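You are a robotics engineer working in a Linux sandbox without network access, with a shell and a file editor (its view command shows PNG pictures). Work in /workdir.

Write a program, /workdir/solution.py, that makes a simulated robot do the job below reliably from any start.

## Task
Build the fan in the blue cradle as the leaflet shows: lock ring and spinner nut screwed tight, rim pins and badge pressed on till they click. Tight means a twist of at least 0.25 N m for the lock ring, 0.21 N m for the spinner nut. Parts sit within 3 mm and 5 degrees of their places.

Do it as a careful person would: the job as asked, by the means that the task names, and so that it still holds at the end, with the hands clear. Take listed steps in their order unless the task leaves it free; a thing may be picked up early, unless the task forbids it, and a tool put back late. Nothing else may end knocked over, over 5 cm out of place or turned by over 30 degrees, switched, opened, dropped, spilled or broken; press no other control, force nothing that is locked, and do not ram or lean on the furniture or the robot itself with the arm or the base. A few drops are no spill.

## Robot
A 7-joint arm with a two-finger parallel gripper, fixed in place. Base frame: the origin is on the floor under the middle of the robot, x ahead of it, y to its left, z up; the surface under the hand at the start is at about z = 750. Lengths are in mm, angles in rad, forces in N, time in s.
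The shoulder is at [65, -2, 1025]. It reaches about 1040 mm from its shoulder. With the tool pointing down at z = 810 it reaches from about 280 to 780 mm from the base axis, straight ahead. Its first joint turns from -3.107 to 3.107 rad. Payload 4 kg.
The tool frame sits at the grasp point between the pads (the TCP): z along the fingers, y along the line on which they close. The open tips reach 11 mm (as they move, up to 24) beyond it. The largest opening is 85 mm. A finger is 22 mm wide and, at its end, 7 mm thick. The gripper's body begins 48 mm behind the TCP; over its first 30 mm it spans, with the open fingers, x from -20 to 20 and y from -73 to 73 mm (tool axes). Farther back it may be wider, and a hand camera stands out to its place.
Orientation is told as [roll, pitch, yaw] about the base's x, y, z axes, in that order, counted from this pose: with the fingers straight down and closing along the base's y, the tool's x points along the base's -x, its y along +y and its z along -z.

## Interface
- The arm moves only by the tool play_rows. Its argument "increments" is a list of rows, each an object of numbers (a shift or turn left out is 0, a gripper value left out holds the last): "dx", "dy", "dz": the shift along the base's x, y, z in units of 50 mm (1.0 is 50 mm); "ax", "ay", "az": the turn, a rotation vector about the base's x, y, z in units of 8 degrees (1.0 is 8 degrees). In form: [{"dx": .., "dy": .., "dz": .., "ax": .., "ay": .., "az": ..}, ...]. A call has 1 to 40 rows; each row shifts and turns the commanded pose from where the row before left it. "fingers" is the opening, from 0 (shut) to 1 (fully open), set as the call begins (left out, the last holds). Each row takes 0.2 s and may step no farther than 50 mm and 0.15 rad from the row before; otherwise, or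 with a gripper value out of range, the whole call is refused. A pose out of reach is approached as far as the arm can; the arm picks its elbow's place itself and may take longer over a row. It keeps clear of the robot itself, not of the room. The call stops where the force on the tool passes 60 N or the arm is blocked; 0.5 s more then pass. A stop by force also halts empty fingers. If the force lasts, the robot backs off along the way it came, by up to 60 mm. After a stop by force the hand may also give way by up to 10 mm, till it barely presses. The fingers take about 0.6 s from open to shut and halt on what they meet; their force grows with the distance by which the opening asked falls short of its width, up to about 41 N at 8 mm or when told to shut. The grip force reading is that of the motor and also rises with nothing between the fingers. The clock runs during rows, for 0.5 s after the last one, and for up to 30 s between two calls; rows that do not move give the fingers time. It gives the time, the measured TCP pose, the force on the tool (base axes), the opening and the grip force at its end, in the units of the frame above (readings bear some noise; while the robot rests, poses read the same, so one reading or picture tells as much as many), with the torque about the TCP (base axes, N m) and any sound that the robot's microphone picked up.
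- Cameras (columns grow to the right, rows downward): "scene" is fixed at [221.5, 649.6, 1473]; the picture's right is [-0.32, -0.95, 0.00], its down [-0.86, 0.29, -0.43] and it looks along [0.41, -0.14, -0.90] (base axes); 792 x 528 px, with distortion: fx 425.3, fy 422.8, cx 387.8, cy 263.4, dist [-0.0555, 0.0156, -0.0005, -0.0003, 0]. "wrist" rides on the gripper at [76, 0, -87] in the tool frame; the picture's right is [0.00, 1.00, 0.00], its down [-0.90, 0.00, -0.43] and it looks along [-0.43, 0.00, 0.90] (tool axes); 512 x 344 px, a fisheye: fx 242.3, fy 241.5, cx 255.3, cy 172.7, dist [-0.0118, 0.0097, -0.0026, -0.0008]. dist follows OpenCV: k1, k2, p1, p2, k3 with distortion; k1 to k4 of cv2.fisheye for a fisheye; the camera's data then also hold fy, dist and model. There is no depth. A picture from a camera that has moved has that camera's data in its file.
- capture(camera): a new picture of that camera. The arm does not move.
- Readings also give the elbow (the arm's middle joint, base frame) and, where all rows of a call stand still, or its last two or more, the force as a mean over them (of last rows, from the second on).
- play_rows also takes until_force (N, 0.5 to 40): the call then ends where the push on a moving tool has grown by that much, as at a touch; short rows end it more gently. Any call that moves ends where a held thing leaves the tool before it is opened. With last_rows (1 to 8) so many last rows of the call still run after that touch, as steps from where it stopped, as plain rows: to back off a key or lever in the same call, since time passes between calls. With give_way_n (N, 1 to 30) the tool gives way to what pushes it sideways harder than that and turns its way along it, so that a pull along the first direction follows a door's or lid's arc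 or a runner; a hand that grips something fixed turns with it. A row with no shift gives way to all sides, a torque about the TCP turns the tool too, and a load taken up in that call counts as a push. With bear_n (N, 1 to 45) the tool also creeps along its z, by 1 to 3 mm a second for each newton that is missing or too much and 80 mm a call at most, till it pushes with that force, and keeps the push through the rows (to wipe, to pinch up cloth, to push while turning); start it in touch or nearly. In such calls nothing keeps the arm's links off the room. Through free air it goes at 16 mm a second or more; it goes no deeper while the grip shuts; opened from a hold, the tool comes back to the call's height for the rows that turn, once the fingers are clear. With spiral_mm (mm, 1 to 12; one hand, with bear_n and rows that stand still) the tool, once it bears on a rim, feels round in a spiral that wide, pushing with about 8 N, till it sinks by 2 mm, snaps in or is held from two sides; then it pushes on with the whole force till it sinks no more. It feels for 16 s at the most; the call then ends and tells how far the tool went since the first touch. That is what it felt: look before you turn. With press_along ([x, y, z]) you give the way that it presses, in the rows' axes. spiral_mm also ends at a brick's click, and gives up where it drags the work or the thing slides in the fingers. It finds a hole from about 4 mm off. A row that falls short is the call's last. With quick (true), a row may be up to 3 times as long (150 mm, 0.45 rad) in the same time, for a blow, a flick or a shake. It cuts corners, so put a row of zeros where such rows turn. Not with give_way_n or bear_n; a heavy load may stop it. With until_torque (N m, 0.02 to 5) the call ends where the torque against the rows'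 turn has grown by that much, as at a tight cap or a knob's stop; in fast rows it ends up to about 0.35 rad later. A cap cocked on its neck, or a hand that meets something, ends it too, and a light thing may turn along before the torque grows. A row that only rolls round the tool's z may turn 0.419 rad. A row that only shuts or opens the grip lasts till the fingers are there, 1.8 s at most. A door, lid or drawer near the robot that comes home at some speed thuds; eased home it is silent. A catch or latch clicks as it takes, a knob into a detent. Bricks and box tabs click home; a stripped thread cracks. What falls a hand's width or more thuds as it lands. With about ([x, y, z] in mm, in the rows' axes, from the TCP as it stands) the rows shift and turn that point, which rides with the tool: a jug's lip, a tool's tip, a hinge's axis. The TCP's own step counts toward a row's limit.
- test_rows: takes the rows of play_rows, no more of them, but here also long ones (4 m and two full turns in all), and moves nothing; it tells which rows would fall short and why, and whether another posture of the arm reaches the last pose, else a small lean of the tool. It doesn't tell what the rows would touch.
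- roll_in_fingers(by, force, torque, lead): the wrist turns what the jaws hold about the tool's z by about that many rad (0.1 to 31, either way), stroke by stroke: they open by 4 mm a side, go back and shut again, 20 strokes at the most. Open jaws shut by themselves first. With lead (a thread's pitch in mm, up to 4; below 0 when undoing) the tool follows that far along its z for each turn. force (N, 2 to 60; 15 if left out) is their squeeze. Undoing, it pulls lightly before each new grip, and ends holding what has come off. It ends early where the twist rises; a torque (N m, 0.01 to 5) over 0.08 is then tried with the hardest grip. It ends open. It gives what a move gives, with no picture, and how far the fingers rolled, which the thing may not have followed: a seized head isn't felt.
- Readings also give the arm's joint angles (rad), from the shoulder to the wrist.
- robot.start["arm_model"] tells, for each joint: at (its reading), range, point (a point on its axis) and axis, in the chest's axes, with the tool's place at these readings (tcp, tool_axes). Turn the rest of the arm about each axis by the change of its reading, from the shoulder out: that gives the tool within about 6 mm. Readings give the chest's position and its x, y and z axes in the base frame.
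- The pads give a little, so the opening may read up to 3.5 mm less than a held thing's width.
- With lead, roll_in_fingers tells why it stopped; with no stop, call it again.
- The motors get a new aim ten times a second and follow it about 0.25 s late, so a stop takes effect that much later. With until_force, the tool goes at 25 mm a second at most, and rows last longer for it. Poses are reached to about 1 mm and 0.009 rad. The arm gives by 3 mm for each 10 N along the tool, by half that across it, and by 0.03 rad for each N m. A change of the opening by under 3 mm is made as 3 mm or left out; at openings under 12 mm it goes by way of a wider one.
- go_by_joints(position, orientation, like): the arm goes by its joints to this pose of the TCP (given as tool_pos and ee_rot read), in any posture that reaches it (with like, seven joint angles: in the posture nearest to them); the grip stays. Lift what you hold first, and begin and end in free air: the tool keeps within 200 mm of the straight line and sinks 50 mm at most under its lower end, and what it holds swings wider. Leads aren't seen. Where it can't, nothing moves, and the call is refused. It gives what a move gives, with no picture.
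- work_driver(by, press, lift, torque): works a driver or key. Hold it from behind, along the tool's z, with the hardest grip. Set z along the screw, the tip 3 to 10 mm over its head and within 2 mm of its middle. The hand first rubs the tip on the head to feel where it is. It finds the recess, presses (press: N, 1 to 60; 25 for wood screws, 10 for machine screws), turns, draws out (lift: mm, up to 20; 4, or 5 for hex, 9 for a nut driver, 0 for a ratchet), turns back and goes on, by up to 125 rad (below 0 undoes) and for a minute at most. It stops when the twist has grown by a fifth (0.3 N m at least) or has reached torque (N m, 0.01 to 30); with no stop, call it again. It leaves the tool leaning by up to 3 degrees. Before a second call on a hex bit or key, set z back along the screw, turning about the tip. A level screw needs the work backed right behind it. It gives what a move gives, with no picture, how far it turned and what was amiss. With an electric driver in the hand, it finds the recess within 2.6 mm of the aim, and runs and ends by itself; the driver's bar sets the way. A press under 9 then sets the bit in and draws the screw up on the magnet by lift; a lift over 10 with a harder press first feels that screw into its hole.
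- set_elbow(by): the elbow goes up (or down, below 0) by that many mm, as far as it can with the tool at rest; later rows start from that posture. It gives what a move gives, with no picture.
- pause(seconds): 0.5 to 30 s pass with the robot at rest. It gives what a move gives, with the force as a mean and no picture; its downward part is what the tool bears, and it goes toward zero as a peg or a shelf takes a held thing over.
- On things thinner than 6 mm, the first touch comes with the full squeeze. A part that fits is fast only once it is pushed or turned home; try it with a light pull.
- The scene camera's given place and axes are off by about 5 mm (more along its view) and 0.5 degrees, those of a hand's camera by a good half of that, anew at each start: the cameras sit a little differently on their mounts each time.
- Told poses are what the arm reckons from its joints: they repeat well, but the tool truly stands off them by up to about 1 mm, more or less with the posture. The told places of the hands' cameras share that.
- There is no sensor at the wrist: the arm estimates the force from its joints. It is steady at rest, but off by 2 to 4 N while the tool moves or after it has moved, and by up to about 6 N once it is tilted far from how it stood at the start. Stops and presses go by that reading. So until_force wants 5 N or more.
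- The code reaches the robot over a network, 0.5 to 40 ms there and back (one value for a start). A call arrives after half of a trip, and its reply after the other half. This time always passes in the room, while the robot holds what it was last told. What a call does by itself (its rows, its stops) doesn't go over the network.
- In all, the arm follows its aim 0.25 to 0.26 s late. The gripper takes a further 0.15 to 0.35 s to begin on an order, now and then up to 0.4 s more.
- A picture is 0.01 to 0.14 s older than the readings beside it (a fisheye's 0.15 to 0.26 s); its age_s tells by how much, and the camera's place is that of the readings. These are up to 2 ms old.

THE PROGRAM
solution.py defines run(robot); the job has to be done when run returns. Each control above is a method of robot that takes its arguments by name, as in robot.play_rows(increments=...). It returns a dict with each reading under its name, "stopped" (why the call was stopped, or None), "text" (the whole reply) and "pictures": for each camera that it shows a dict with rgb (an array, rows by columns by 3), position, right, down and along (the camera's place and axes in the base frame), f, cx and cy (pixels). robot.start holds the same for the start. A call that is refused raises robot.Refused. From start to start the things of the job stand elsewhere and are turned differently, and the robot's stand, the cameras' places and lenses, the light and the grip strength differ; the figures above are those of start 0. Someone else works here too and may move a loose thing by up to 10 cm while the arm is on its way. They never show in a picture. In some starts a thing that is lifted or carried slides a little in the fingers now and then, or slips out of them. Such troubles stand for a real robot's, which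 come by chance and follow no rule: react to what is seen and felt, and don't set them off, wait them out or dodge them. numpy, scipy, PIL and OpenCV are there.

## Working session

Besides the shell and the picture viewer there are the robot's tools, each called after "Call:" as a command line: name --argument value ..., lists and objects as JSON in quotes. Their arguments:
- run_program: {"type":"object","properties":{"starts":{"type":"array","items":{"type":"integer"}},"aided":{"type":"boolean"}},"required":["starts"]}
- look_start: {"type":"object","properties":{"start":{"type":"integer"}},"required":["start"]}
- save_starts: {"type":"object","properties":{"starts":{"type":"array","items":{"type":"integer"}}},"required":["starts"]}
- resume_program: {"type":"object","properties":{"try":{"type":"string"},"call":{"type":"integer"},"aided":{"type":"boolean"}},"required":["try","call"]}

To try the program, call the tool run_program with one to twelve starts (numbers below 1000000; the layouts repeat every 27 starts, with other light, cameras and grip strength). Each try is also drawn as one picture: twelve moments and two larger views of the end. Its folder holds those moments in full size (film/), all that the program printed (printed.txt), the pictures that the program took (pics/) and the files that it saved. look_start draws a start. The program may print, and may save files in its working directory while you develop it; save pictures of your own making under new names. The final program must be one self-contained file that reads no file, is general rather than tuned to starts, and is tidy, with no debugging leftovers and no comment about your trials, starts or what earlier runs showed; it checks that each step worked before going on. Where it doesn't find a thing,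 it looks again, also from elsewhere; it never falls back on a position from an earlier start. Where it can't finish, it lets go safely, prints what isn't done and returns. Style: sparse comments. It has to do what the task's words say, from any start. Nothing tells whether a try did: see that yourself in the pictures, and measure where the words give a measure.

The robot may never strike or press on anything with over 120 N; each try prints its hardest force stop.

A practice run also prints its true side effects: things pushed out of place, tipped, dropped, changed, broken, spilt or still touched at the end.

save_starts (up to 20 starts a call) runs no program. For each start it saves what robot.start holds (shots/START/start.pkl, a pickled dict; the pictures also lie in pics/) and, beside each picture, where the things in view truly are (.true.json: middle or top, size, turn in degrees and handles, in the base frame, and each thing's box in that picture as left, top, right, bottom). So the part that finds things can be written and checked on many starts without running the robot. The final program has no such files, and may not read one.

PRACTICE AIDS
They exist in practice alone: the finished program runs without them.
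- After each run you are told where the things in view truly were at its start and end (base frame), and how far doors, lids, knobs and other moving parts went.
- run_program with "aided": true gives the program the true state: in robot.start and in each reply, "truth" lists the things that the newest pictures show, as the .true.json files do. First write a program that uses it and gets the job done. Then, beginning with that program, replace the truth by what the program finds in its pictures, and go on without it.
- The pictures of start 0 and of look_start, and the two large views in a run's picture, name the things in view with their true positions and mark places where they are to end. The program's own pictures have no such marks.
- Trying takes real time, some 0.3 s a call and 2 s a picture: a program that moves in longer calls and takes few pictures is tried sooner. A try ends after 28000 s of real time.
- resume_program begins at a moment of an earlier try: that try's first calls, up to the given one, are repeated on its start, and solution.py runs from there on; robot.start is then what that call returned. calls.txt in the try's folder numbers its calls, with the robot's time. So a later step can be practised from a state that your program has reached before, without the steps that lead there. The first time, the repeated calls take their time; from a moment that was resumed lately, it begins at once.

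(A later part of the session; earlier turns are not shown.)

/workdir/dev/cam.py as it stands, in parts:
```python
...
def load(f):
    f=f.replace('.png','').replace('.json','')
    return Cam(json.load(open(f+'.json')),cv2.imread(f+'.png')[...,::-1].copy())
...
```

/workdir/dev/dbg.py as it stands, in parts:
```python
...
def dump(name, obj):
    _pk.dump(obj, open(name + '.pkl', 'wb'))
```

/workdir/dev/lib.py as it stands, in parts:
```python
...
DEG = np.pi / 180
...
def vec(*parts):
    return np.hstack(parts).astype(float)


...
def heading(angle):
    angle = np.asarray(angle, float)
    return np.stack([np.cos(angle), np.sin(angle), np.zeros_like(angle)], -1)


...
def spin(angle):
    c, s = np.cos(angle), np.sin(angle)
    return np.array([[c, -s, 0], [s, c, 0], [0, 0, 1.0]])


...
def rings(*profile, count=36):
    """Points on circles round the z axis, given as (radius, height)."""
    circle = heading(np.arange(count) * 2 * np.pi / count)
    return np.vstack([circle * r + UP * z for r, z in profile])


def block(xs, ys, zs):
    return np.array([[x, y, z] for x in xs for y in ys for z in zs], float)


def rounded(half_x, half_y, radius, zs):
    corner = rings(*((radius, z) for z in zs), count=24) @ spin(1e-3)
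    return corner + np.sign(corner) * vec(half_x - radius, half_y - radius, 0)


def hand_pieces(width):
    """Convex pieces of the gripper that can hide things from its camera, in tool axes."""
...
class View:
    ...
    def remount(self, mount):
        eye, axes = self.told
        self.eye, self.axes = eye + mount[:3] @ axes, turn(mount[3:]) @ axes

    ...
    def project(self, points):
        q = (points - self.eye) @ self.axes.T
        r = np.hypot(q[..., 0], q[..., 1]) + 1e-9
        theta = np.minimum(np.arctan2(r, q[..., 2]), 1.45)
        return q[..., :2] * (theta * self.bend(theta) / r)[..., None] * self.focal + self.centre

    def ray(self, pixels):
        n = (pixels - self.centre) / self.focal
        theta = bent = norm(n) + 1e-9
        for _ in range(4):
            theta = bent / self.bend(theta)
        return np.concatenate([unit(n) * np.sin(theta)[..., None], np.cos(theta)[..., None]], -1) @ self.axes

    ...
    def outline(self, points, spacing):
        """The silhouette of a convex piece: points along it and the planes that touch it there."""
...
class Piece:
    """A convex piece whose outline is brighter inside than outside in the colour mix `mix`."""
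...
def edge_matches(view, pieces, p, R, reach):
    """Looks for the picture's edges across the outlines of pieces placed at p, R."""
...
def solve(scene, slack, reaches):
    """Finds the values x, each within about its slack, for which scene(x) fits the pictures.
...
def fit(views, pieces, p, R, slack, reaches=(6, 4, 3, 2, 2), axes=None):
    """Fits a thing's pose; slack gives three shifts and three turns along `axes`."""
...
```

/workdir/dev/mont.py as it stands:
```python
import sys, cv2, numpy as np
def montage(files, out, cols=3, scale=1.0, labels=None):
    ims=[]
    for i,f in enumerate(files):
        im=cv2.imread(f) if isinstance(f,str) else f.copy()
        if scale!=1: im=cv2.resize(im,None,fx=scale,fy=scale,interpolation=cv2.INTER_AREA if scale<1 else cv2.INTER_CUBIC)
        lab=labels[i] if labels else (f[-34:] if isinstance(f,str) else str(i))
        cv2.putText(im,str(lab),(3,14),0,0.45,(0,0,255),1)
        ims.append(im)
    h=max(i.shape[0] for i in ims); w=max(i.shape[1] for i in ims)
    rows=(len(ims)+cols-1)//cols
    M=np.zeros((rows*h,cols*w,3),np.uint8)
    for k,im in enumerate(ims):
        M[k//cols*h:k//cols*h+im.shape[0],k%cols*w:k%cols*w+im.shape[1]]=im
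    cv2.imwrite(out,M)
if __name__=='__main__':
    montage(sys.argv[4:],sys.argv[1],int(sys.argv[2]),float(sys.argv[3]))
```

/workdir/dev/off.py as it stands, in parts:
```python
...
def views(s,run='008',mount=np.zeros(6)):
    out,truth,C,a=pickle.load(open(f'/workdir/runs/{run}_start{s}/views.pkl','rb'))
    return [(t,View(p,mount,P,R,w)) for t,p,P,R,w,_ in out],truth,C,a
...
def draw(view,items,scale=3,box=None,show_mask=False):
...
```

View /workdir/view/a.png

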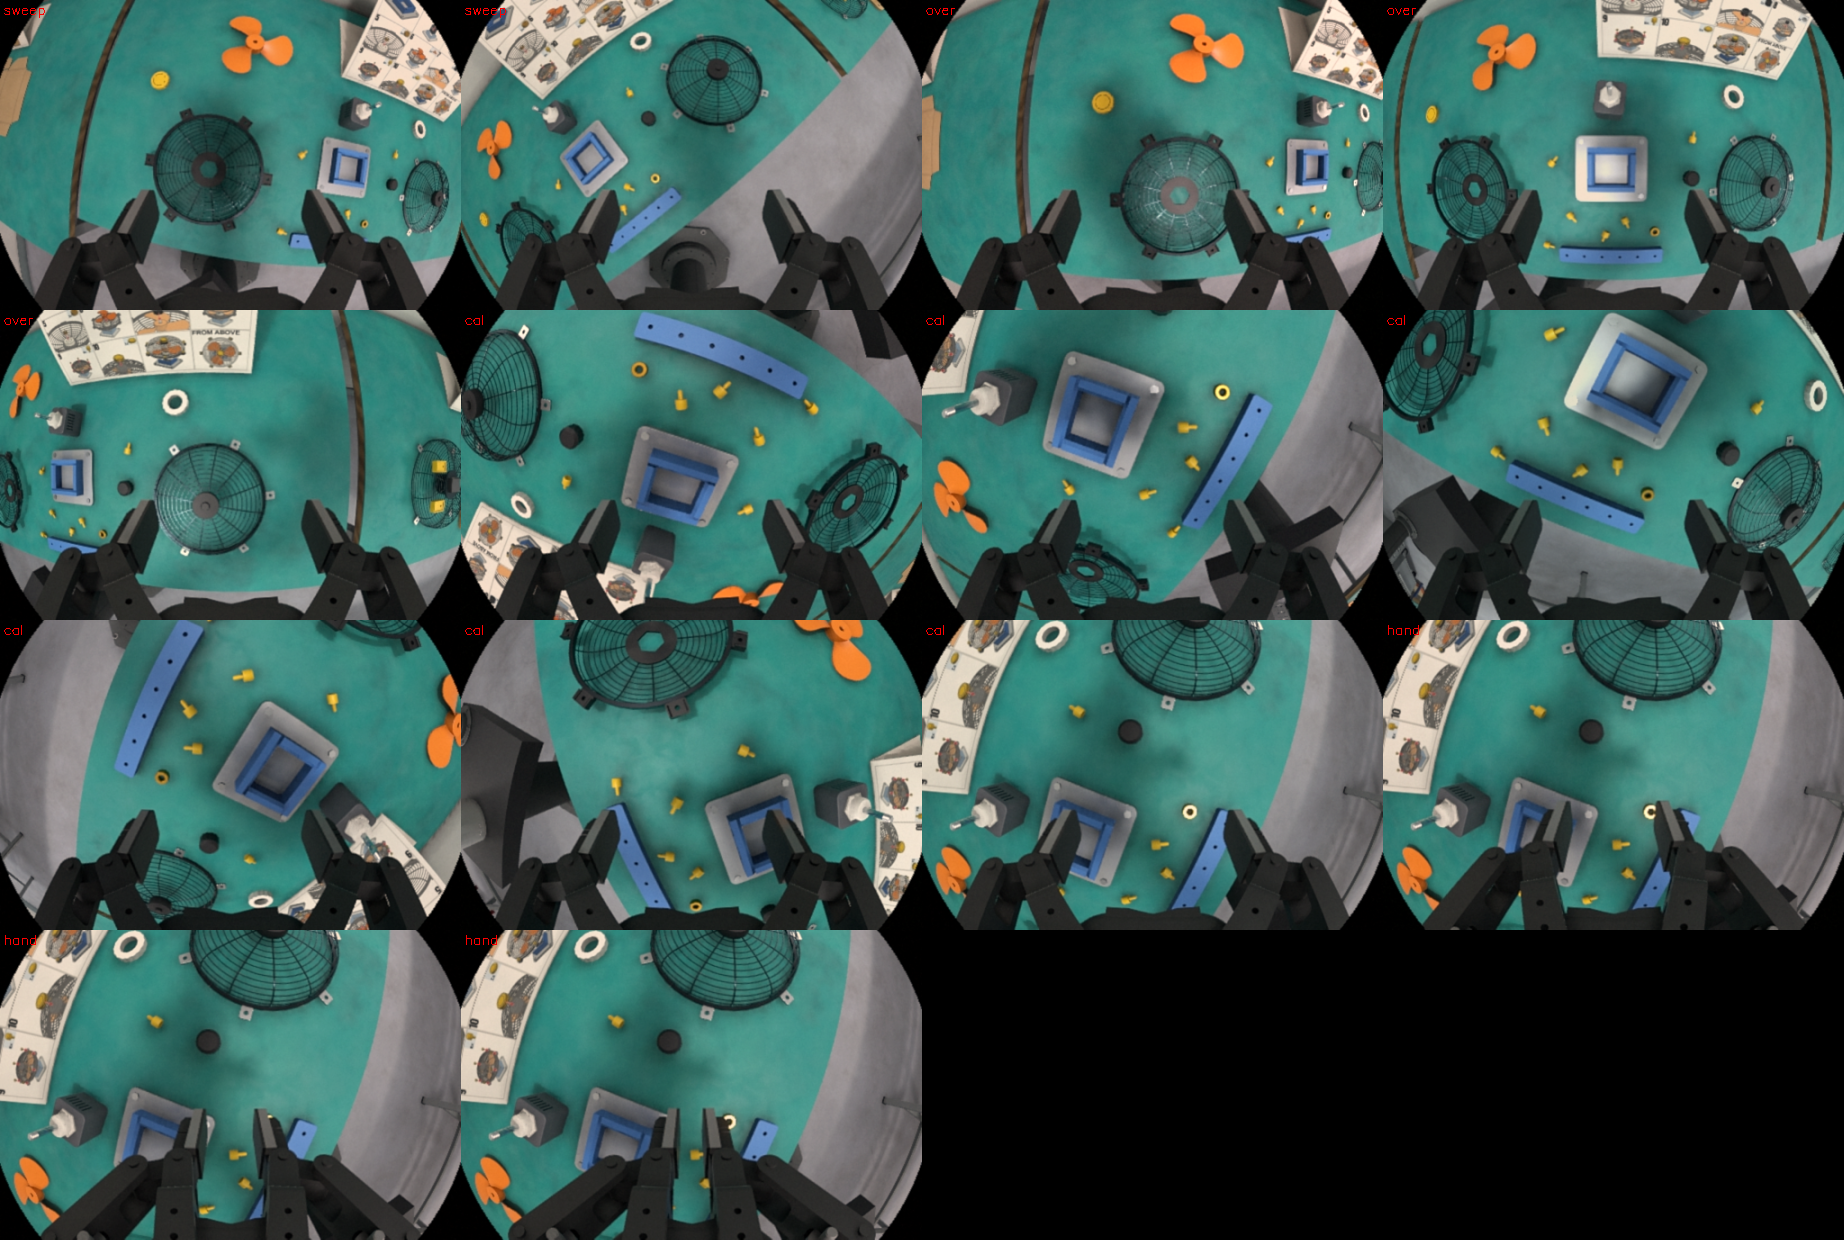

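View /workdir/view/b.png

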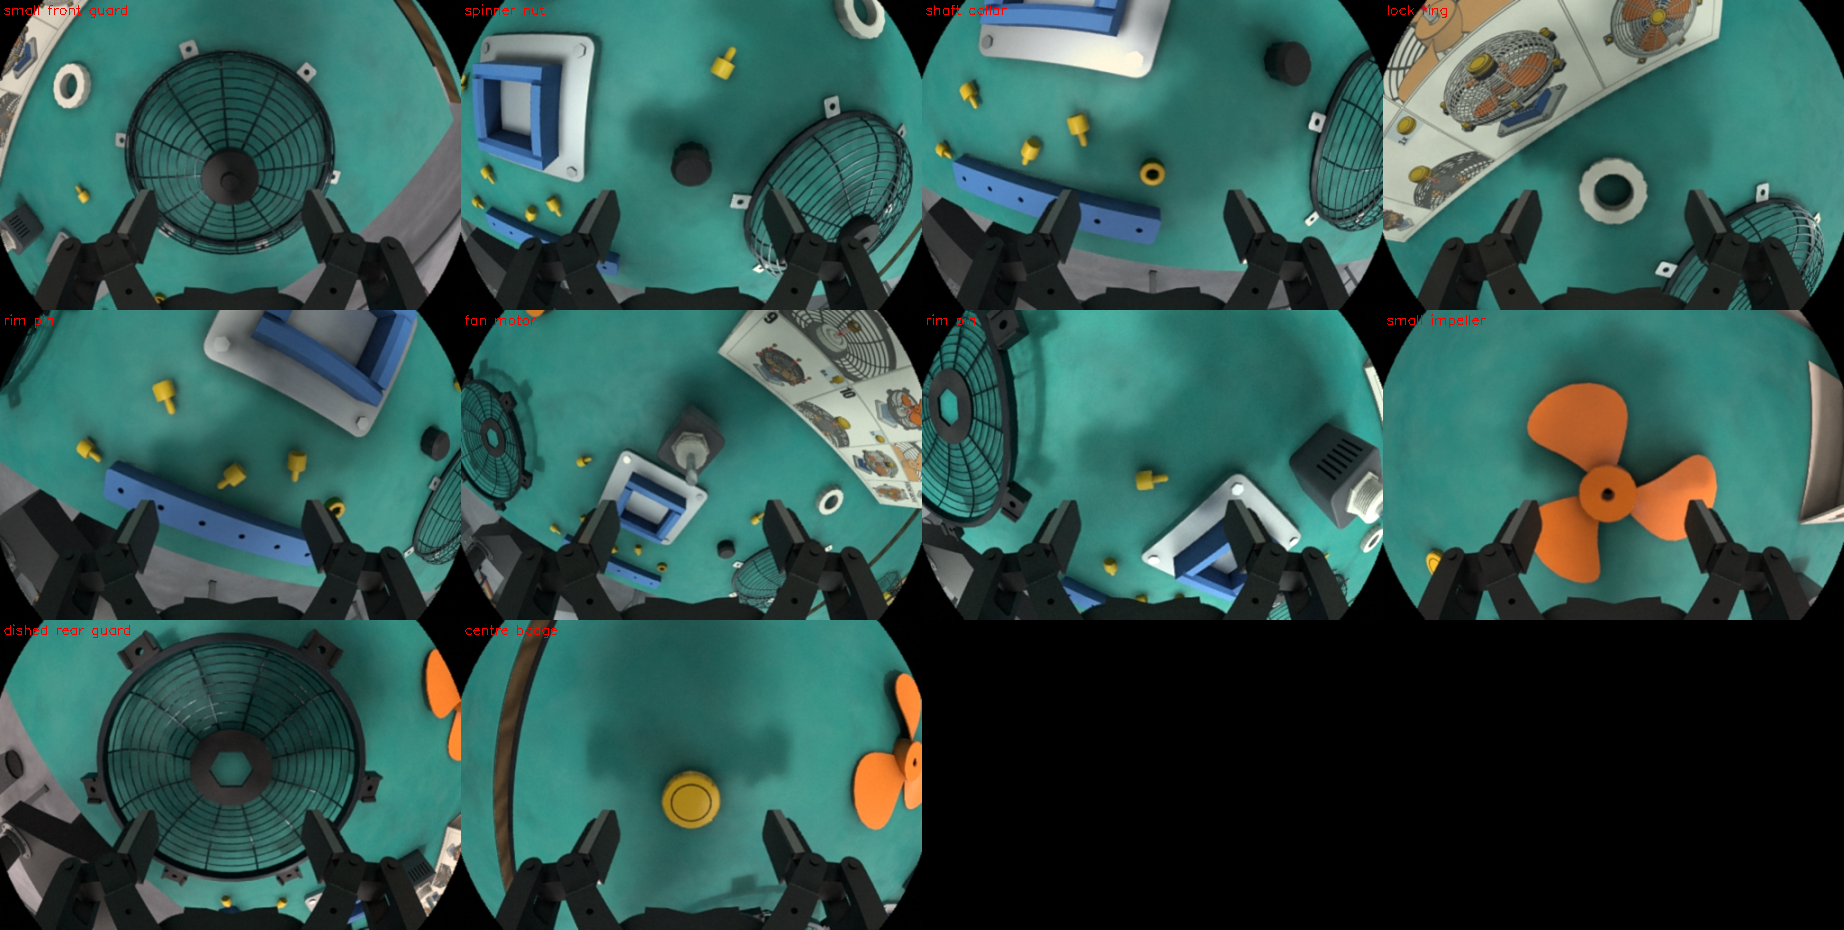

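```bash
cd /workdir && cat > dev/t2.py <<'EOF'
from off import *
import time
S9=[0,3,8,10,14,21,25,26]
def fixture(d):
    cr=[Piece(block((-38-d[0],38+d[0]),(-41-d[1],41+d[1]),(7+d[2],33+d[3])),(-1,0,1),keep=lambda p,n:p[:,2]>12),
        Piece(rounded(60+d[4],63+d[5],8+d[6],(0,7+d[2])),(1,-0.3,0),solid=False)]
    rk=[Piece(rounded(15.5+d[7],101+d[8],2+d[9],(0,15+d[10])),(0,-1,1))]
    rk+=[Piece(rings((2.75+d[11],15+d[10]),count=16)+vec(0,(k-2.5)*(36+d[12]),0),(0,0,-1),solid=False,weight=3) for k in range(6)]
    return cr,rk
for s in S9:
    vs,truth,C,a=views(s,'009')
    cal=[v for t,v in vs if t=='cal']+[v for t,v in vs if t=='over'][1:2]
    def mk(x0):
        def scene(x):
            x=x+x0
            cr,rk=fixture(x[12:25])
            out=[]
            for v in cal:
                v.remount(x[:6])
                out.append((v,cr,C+vec(x[6:8],x[25]),spin(a+x[8])))
                out.append((v,rk,C-170*heading(a)+vec(x[9:11],x[25]),spin(a+x[11])))
            return out
        return scene
    x0=np.zeros(26)
    t=time.time()
    x,q=solve(mk(x0),[3,3,3,.01,.01,.01,10,10,.1,10,10,.1]+[0]*14,(10,8,6,4,3,2))
    print(s,x[:3],x[3:6]*1000,x[6:12],round(q,2),round(time.time()-t,1))
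    sc=mk(x)(np.zeros(26))
    if s in (0,): montage([draw(sc[2*i][0],[sc[2*i][1:],sc[2*i+1][1:]],2,show_mask=True) for i in range(4)],'/workdir/view/a.png',2)
EOF
python dev/t2.py
```

```text
0 [ 0.26 -0.86  1.73] [ 1.94 -2.6  -1.82] [-5.99 -1.48 -0.01 -7.69 -0.17 -0.01] 0.56 0.2
3 [ 1.94 -1.83  2.65] [4.92 3.18 1.64] [-1.04  5.01  0.   -1.22  5.39  0.  ] 0.56 0.2
8 [-0.44 -2.71  1.76] [9.11 1.45 0.53] [-6.3   1.79 -0.   -6.57  1.48 -0.  ] 0.52 0.2
10 [ 0.54 -3.07  8.68] [4.81 0.31 5.23] [-0.35  2.54  0.01  0.67  1.34  0.01] 0.53 0.2
14 [ 0.7   0.14 -2.99] [1.78 2.13 5.59] [ 0.4  11.76  0.01 -0.32  9.81  0.01] 0.56 0.2
21 [1.83 0.05 0.62] [4.39 1.65 8.44] [-1.58 -2.77 -0.01 -3.08 -1.37 -0.01] 0.5 0.2
25 [2.   1.3  2.07] [2.34 5.98 0.77] [ 4.69 -5.81  0.    4.39 -5.9  -0.  ] 0.53 0.2
26 [ 4.32  2.83 -3.07] [7.55 2.54 5.65] [-4.06 11.32 -0.   -3.83 11.74  0.  ] 0.53 0.2
```

View /workdir/view/a.png

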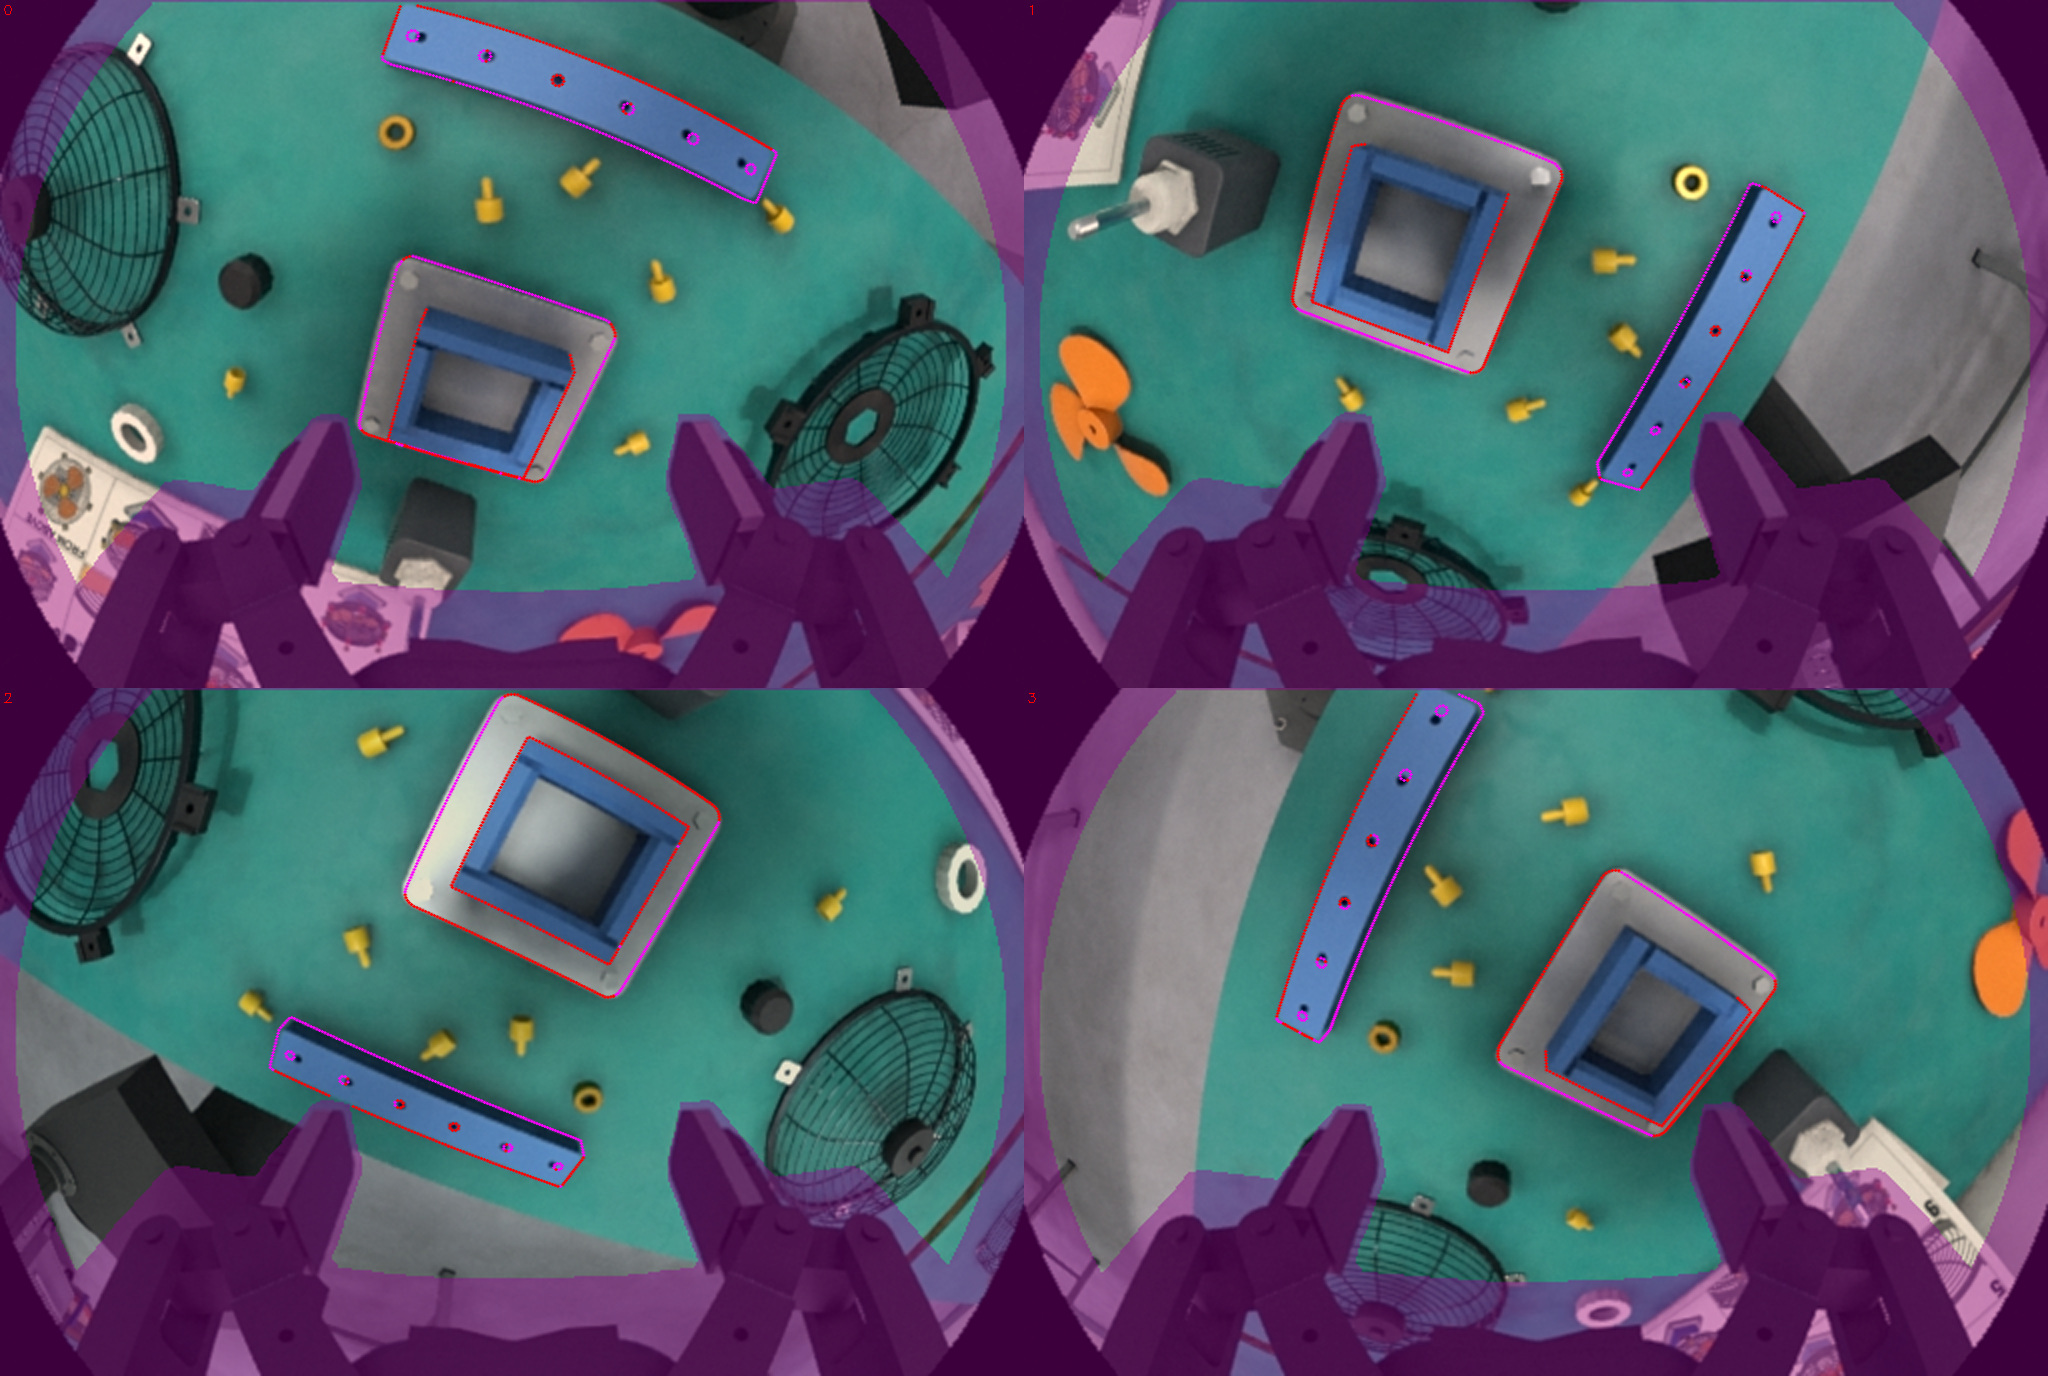

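```bash
cd /workdir && cat > dev/shape.py <<'EOF'
from off import *
import copy
def fit_shape(scene, slack, reaches=(4,3,2,2), x=None, report=False):
    """like solve(), but the pieces may change with x"""
    slack=vec(slack); x=np.zeros(len(slack)) if x is None else x.copy(); free=np.flatnonzero(slack)
    for reach in reaches:
        M=[]
        for view,pieces,p,R in scene(x):
            row=[]
            for pc in pieces:
                others=[q if q is pc else Piece(q.points,None,q.solid) for q in pieces]
                m=edge_matches(view,others,p,R,reach) if pc.mix is not None else np.zeros((0,9))
                row.append(m)
            M.append(row)
        def misses(x):
            out=[]
            for (view,pieces,p,R),row in zip(scene(x),M):
                for pc,m in zip(pieces,row):
                    if len(m)==0: continue
                    planes=view.outline(pc.points@R.T+p,1e3)[2]
                    out.append(-(view.ray(m[:,3:5])@planes.T).max(1)*view.focal[0])
            return np.concatenate(out)
        allm=np.vstack([m for row in M for m in row]); sure,weight=allm[:,7:].T
        miss=misses(x)
        J=np.stack([(misses(x+1e-2*slack*(np.arange(len(x))==i))-miss)/1e-2 for i in free],1)
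        step=np.zeros(len(free))
        for scale in (0.7*reach,.35*reach,.2*reach):
            w=2*sure*weight/(1+((miss+J@step)/max(scale,.4))**2)**2
            H=J.T*w@J+np.eye(len(free))
            step=-np.linalg.solve(H,J.T*w@miss+x[free]/slack[free])
        x[free]+=step*slack[free]
    miss=misses(x)
    sd=np.zeros(len(x)); sd[free]=np.sqrt(np.diag(np.linalg.inv(H)))*slack[free]
    return x,float(np.average(sure*(np.abs(miss)<.9),weights=weight)),float(np.median(np.abs(miss[sure>.5]))),sd
EOF
cat > dev/t2.py <<'EOF'
from shape import *
import time
S9=[0,3,8,10,14,21,25,26]
def fixture(d):
    top=lambda p,n:p[:,2]>30
    cr=[Piece(block((-38-d[0],38+d[0]),(-41-d[1],41+d[1]),(7+d[2],33+d[3])),(-1,0,1)),
        Piece(rounded(60+d[4],63+d[5],8+d[6],(0,7+d[2])),(1,-0.3,0),solid=False,keep=lambda p,n:p[:,2]>5)]
    rk=[Piece(rounded(15.5+d[7],101+d[8],2+d[9],(15+d[10],)),(0,-0.5,1))]
    rk+=[Piece(rings((2.75+d[11],15+d[10]),count=16)+vec(0,(k-2.5)*(34+d[12]),0),(0,0,-1),solid=False,weight=3) for k in range(6)]
    return cr,rk
X=[]
for s in S9:
    vs,truth,C,a=views(s,'009')
    cal=[v for t,v in vs if t=='cal']+[v for t,v in vs if t=='over'][1:2]
    def scene(x):
        cr,rk=fixture(x[12:25])
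        out=[]
        for v in cal:
            v.remount(x[:6])
            out.append((v,cr,C+vec(x[6:8],x[25]),spin(a+x[8])))
            out.append((v,rk,C+vec(x[6:8],0)+spin(a+x[8])@vec(x[9]-170,x[10],x[25]),spin(a+x[8]+x[11])))
        return out
    x,q=solve(scene,[3,3,3,.01,.01,.01,10,10,.1,0,0,0]+[0]*14,(10,8,6,4,3,2))
    x,q,med,sd=fit_shape(scene,[3,3,3,.01,.01,.01,10,10,.1,3,3,.02]+[2]*13+[2],x=x)
    print(s,x[:3],x[3:6]*1000,x[8]/DEG,x[9:11],x[11]/DEG,round(q,2),round(med,2)); print('    ',x[12:])
    X.append(x)
print(sd); print(np.mean(X,0)[12:],np.std(X,0)[12:])
EOF
python dev/t2.py
```

```text
0 [0.42 1.81 0.34] [-2.51 -2.16 -2.27] -0.6046476101292211 [ 0.75 -0.19] 0.08023798809212726 0.97 0.11
     [-0.66 -0.75  1.36  1.73 -0.2   1.72  2.72 -0.39 -1.4   2.92 -0.11 -0.39 -0.14  2.98]
3 [ 1.3  -0.76  2.15] [2.83 0.97 1.95] 0.021756529467414635 [-0.33 -0.13] 0.02666422979674645 0.96 0.12
     [-0.67 -0.55  0.48  1.41  0.16  2.12  2.77 -0.37 -0.87  2.82 -0.9  -0.34  0.07  0.99]
8 [-0.28 -1.17  1.09] [6.09 1.78 0.84] -0.0744176868251943 [-0.28 -0.13] 0.055969807403982684 0.97 0.11
     [-0.49 -0.54  0.99  1.22  0.03  2.1   2.66 -0.27 -0.81  3.09 -0.98 -0.42  0.04  1.23]
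10 [-0.06 -1.63  7.87] [ 2.15 -2.15  4.41] 0.6520034160684866 [ 0.17 -0.17] 0.0837834974377528 0.97 0.13
     [-0.58 -0.62  1.22  1.46 -0.21  1.86  2.68 -0.43 -1.05  2.89 -0.86 -0.27 -0.02  1.82]
14 [-0.1   2.03 -4.  ] [-1.07 -0.92  4.82] 0.4973089961305514 [-0.02 -0.17] 0.06903063675138188 0.98 0.12
     [-0.54 -0.47  1.34  1.28 -0.22  1.81  2.45 -0.38 -0.99  2.98 -0.39 -0.32  0.01  2.22]
21 [ 1.32  1.77 -0.79] [ 1.36 -0.3   8.72] -0.7716532995766039 [ 0.02 -0.07] 0.016925162874100223 0.91 0.14
     [-0.74 -0.73  1.12  1.45  0.1   2.07  2.99 -0.31 -1.01  3.05 -0.54 -0.47  0.01  2.03]
25 [2.   1.37 1.95] [1.7  5.69 1.03] -0.030885396671420737 [-0.97 -0.2 ] 0.03825624877650802 0.94 0.12
     [-0.44 -0.68  0.17  1.05  0.25  2.2   2.89 -0.26 -0.47  3.07 -1.16 -0.35  0.19  0.06]
26 [ 4.05  5.07 -5.07] [3.84 1.59 5.57] 0.00704804011201867 [ 0.42 -0.22] 0.042575395340790675 0.93 0.12
     [-0.93 -0.79  1.08  2.06  0.01  2.07  2.95 -0.26 -1.2   3.47 -0.32 -0.46 -0.09  2.82]
[0.15 0.3  0.21 0.   0.   0.   0.11 0.04 0.   0.25 0.14 0.   0.07 0.08 1.01 1.02 0.09 0.1  0.3  0.04 0.17 0.44 1.01 0.04 0.06 1.07]
[-0.63 -0.64  0.97  1.46 -0.01  2.    2.76 -0.33 -0.97  3.04 -0.66 -0.38  0.01  1.77] [0.15 0.11 0.4  0.3  0.17 0.16 0.17 0.06 0.26 0.19 0.35 0.06 0.09 0.91]
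```

```bash
cd /workdir && cat > dev/t3.py <<'EOF'
from shape import *
S9=[0,3,8,10,14,21,25,26]
def fixture():
    cr=[Piece(block((-37.35,37.35),(-40.35,40.35),(10,36)),(-1,0,1)),
        Piece(rounded(60,65,10.7,(0,10)),(1,-0.3,0),solid=False,keep=lambda p,n:p[:,2]>5)]
    rk=[Piece(rounded(15.15,100.1,5,(16,))-vec(170,0,0),(0,-0.5,1),solid=False)]
    rk+=[Piece(rings((2.4,16),count=16)+vec(-170,(k-2.5)*34,0),(0,0,-1),solid=False,weight=3) for k in range(6)]
    return cr+rk
FX=fixture()
if __name__=='__main__':
  cal_out={}
  for s in S9:
    vs,truth,C,a=views(s,'009')
    cal=[v for t,v in vs if t=='cal']+[v for t,v in vs if t=='over'][1:2]
    def scene(x):
        out=[]
        for v in cal:
            v.remount(x[:6])
            out.append((v,FX,C+x[6:9],spin(a+x[9])))
        return out
    x,q=solve(scene,[4,4,5,.01,.01,.01,10,10,0,.1],(10,8,6,4,3,2))
    x2,q2=solve(scene,[4,4,5,.01,.01,.01,10,10,2,.1],(10,8,6,4,3,2))
    print(s,x[:3],x[3:6]*1000,x[9]/DEG,round(q,2),'| free z',x2[:3],x2[8].round(2),round(q2,2))
    scene(x); P=C+x[6:9]
    print('    per view',[ (fit([v],FX,P,spin(a+x[9]),[3,3,3,0,0,.02],(3,2,2))[0]-P).round(1).tolist() for v in cal])
    cal_out[s]=(x[:6],P,a+x[9])
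  pickle.dump(cal_out,open('/workdir/dev/cal9.pkl','wb'))
  vs=views(0,'009',cal_out[0][0])[0]
  ims=[]
  for t,v in vs[10:14]+vs[-1:]:
    im=np.clip(bgr(v).astype(float)**0.6*10,0,255).astype(np.uint8)
    im=cv2.resize(im,None,fx=4,fy=4,interpolation=cv2.INTER_CUBIC)
    for pc in hand_pieces(v.width)[:1]:
        px=v.project(v.outline(pc@v.R.T+v.p,1)[0])
        for q in px: cv2.circle(im,tuple(np.round(((q+.5)*4-.5)*8).astype(int)),8,(0,0,255),-1,cv2.LINE_AA,3)
    ims.append(im[720:,950:1950])
  montage([ims[-1]]+ims[1:4],'/workdir/view/a.png',2)
EOF
python dev/t3.py
```

```text
0 [0.27 0.94 0.84] [-1.43 -2.7  -2.38] -0.542900320153232 0.98 | free z [0.26 1.27 0.45] 0.45 0.98
    per view [[0.2, -0.1, -0.0], [0.0, -0.1, 0.1], [-0.0, -0.1, -0.0], [-0.1, 0.1, -0.2], [0.2, 0.1, 0.1], [-0.0, 0.1, 0.2], [-0.0, 0.5, 0.6]]
3 [ 1.2  -0.2   1.68] [2.15 0.54 1.75] 0.04371962515963681 0.96 | free z [ 1.23 -0.52  2.05] -0.43 0.96
    per view [[-0.0, -0.1, -0.0], [-0.0, -0.1, -0.4], [-0.1, 0.1, 0.2], [0.2, 0.1, 0.1], [-0.1, 0.0, 0.2], [-0.2, 0.1, -0.2], [0.2, 0.1, 0.5]]
8 [-0.33 -0.73  0.79] [5.49 1.57 0.75] -0.03644028348559712 0.97 | free z [-0.32 -0.95  1.05] -0.29 0.97
    per view [[-0.2, 0.2, 0.0], [0.0, 0.1, -0.1], [0.1, -0.0, -0.0], [0.0, -0.1, -0.1], [-0.1, -0.1, 0.2], [-0.0, -0.1, -0.1], [0.1, -0.0, 0.1]]
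10 [-0.12 -1.53  7.63] [ 1.88 -2.42  4.32] 0.7038453085725472 0.97 | free z [-0.12 -1.82  7.98] -0.4 0.97
    per view [[-0.1, -0.1, 0.3], [0.0, 0.0, -0.2], [-0.1, 0.0, -0.1], [0.3, -0.0, 0.0], [0.1, -0.3, 0.1], [-0.2, -0.0, 0.3], [0.1, 0.2, 0.2]]
14 [-0.3   1.63 -3.49] [-0.46 -1.64  4.52] 0.5376379235407742 0.98 | free z [-0.36  2.39 -4.31] 0.96 0.98
    per view [[-0.1, 0.0, 0.0], [-0.0, -0.1, -0.0], [-0.1, -0.0, 0.2], [0.0, 0.0, -0.1], [0.3, 0.4, 0.3], [0.2, -0.3, -0.1], [0.0, 0.1, 0.1]]
21 [ 1.31  1.46 -0.46] [ 1.95 -0.34  8.54] -0.7624383192408037 0.91 | free z [ 1.29  1.75 -0.77] 0.37 0.91
    per view [[0.1, 0.0, 0.1], [0.0, -0.0, -0.1], [-0.0, -0.1, 0.1], [-0.1, 0.1, 0.0], [0.1, -0.2, 0.1], [-0.1, -0.1, -0.3], [0.1, 0.3, 0.5]]
25 [1.97 2.77 1.11] [-0.36  5.56  1.01] 0.022780276545286606 0.94 | free z [1.96 2.44 1.47] -0.43 0.94
    per view [[0.0, 0.0, -0.1], [-0.1, 0.1, 0.1], [0.2, 0.1, 0.1], [-0.1, -0.1, -0.3], [-0.2, 0.1, 0.1], [-0.1, -0.1, -0.5], [0.0, 0.1, 0.5]]
26 [ 3.91  4.24 -4.4 ] [5.04 1.18 5.1 ] 0.04310326392212248 0.93 | free z [ 3.93  4.74 -4.95] 0.65 0.93
    per view [[-0.1, 0.1, 0.1], [-0.0, -0.0, -0.0], [-0.0, 0.1, -0.0], [0.0, -0.1, -0.0], [0.1, 0.1, 0.2], [0.1, -0.0, 0.1], [0.2, -0.1, 0.3]]
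```

View /workdir/view/a.png

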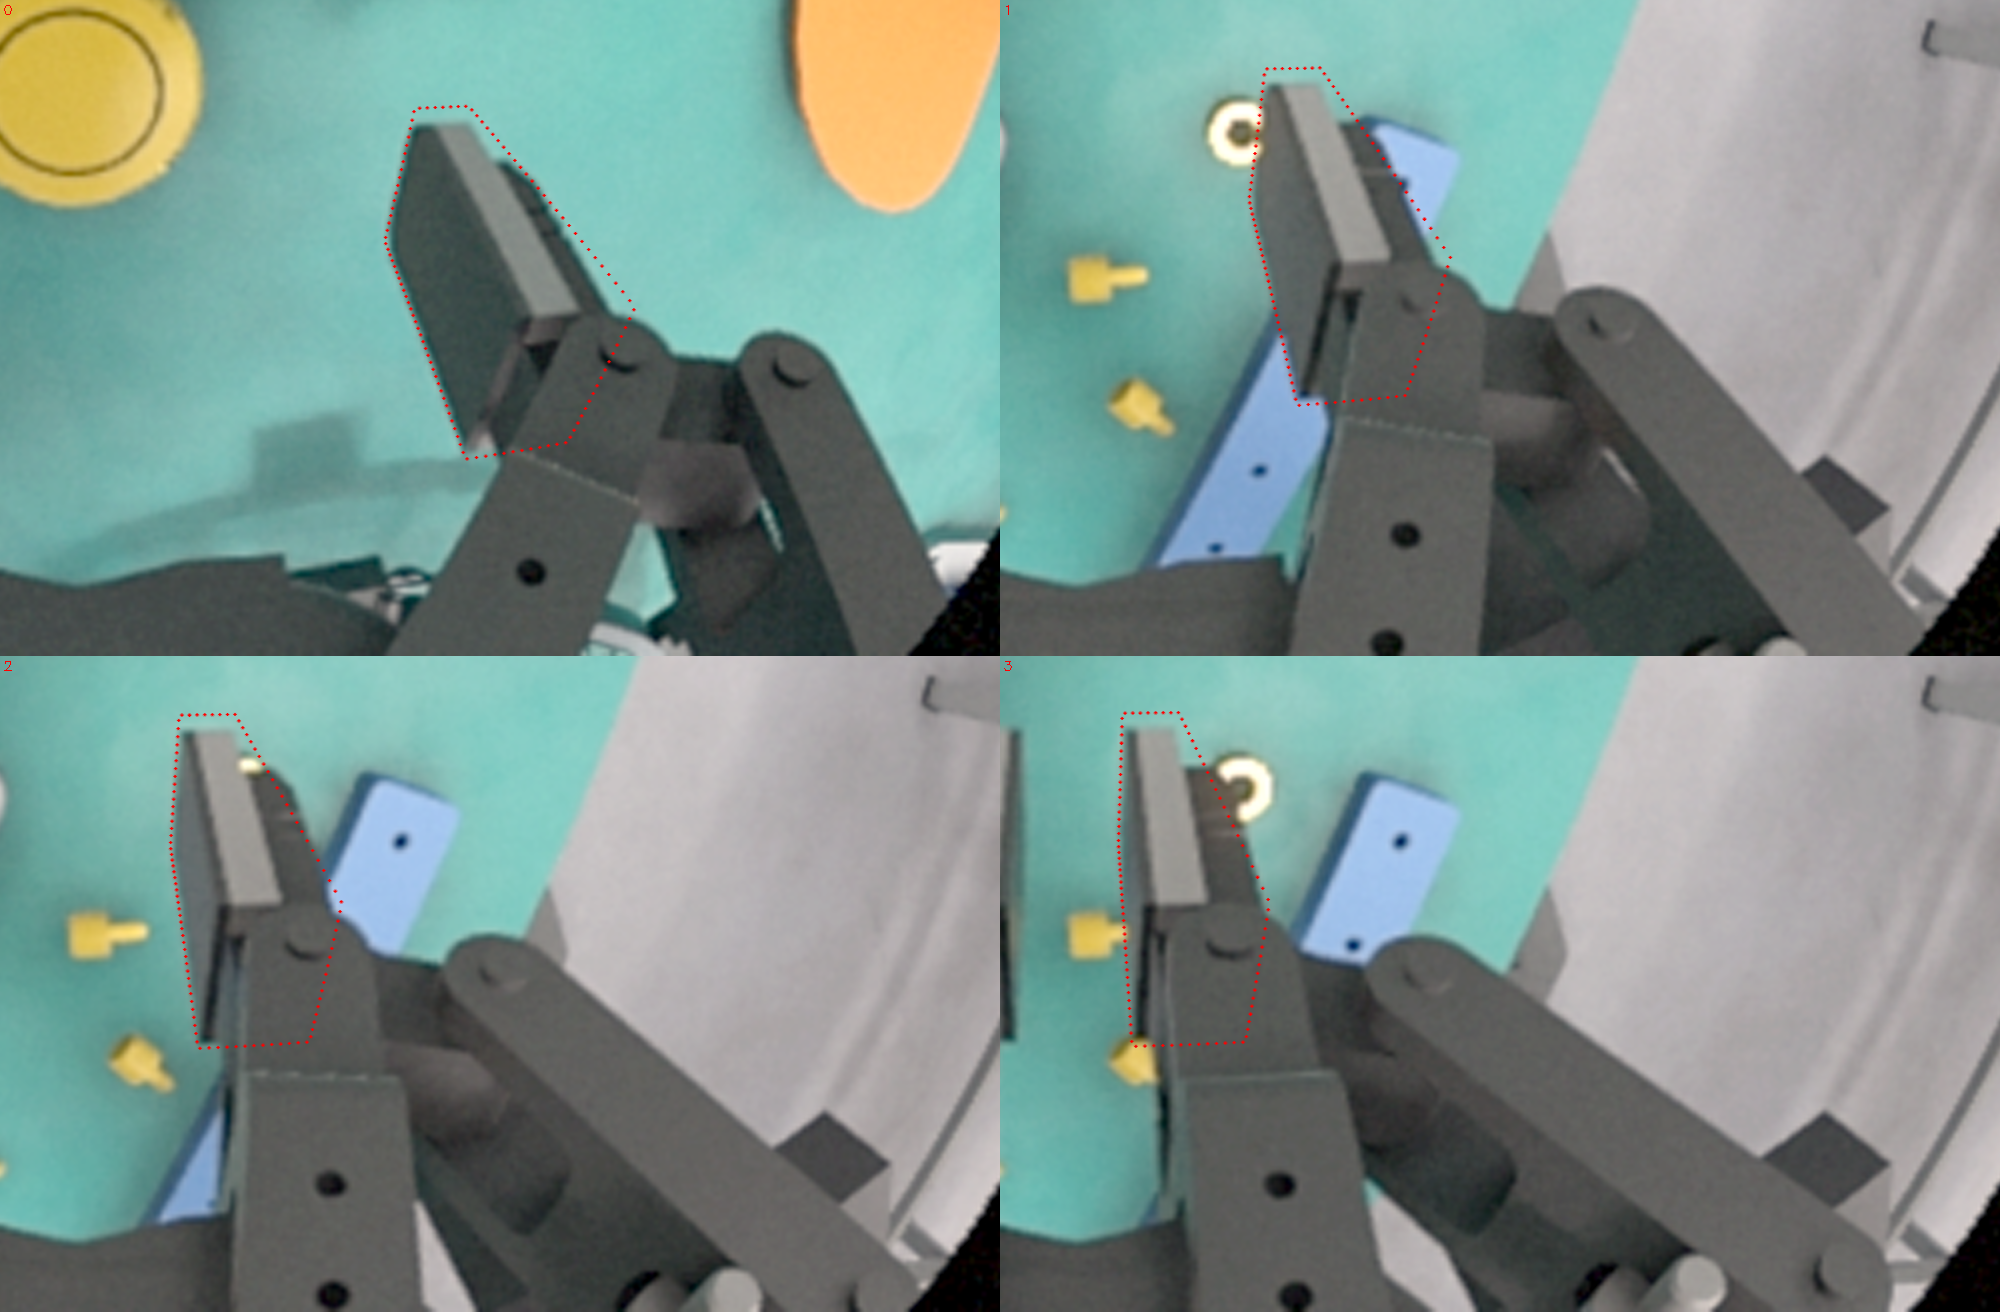

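```bash
cd /workdir && cat > dev/t4.py <<'EOF'
from shape import *
S9=[0,3,8,10,14,21,25,26]
cal=pickle.load(open('/workdir/dev/cal9.pkl','rb'))
X=[]
for s in S9:
    vs=[v for t,v in views(s,'009',cal[s][0])[0] if t not in('hand','sweep')]
    med=np.median([v.rgb for v in vs],0).astype(np.float32)
    v=vs[0]; v.rgb=med; v.clear[:]=1
    def scene(x):
        out=[]
        for sg in (1,-1):
            pts=block((-11+x[0],11+x[1]),(sg*(42.5+x[2])+x[6],sg*(49.5+x[3])+x[6]),(10.6+x[4],-27+x[5]))
            out.append((v,[Piece(pts,(0,-1,-1),keep=lambda p,n:(p[:,2]>5)|(abs(p[:,1])<46)&(p[:,2]>-22))],v.p,v.R))
        return out
    x,q,m,sd=fit_shape(scene,[3,3,0.01,3,3,0,3],(6,5,4,3,2,2))
    print(s,x,round(q,2),round(m,2)); X.append(x)
print(np.mean(X,0),np.std(X,0),sd)
im=draw(v,[i[1:] for i in scene(x)],4)
cv2.imwrite('/workdir/view/a.png',np.clip(im[700:,300:1750].astype(float)**.6*10,0,255))
EOF
python dev/t4.py
```

```text
0 [ 0.44 -2.21 -0.    1.06 -0.59  0.    0.32] 0.97 0.08
3 [-0.01 -2.63 -0.    1.31 -0.19  0.   -0.03] 0.99 0.07
8 [ 0.56 -2.35 -0.    1.26 -0.32  0.    0.32] 0.99 0.09
10 [ 0.39 -2.27 -0.    1.51 -0.19  0.    0.09] 0.97 0.09
14 [ 0.04 -2.46 -0.    1.1  -0.4   0.    0.04] 0.98 0.09
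21 [ 0.33 -2.53 -0.    1.18 -0.41  0.    0.29] 0.98 0.07
25 [-0.15 -2.89 -0.    1.37 -0.92  0.    0.33] 0.97 0.1
26 [ 0.3  -2.34 -0.    1.06 -0.02  0.   -0.  ] 0.99 0.08
[ 0.24 -2.46 -0.    1.23 -0.38  0.    0.17] [0.23 0.21 0.   0.15 0.26 0.   0.15] [0.11 0.19 0.01 0.21 0.18 0.   0.04][ WARN:0@2.708] global loadsave.cpp:1063 imwrite_ Unsupported depth image for selected encoder is fallbacked to CV_8U.
```

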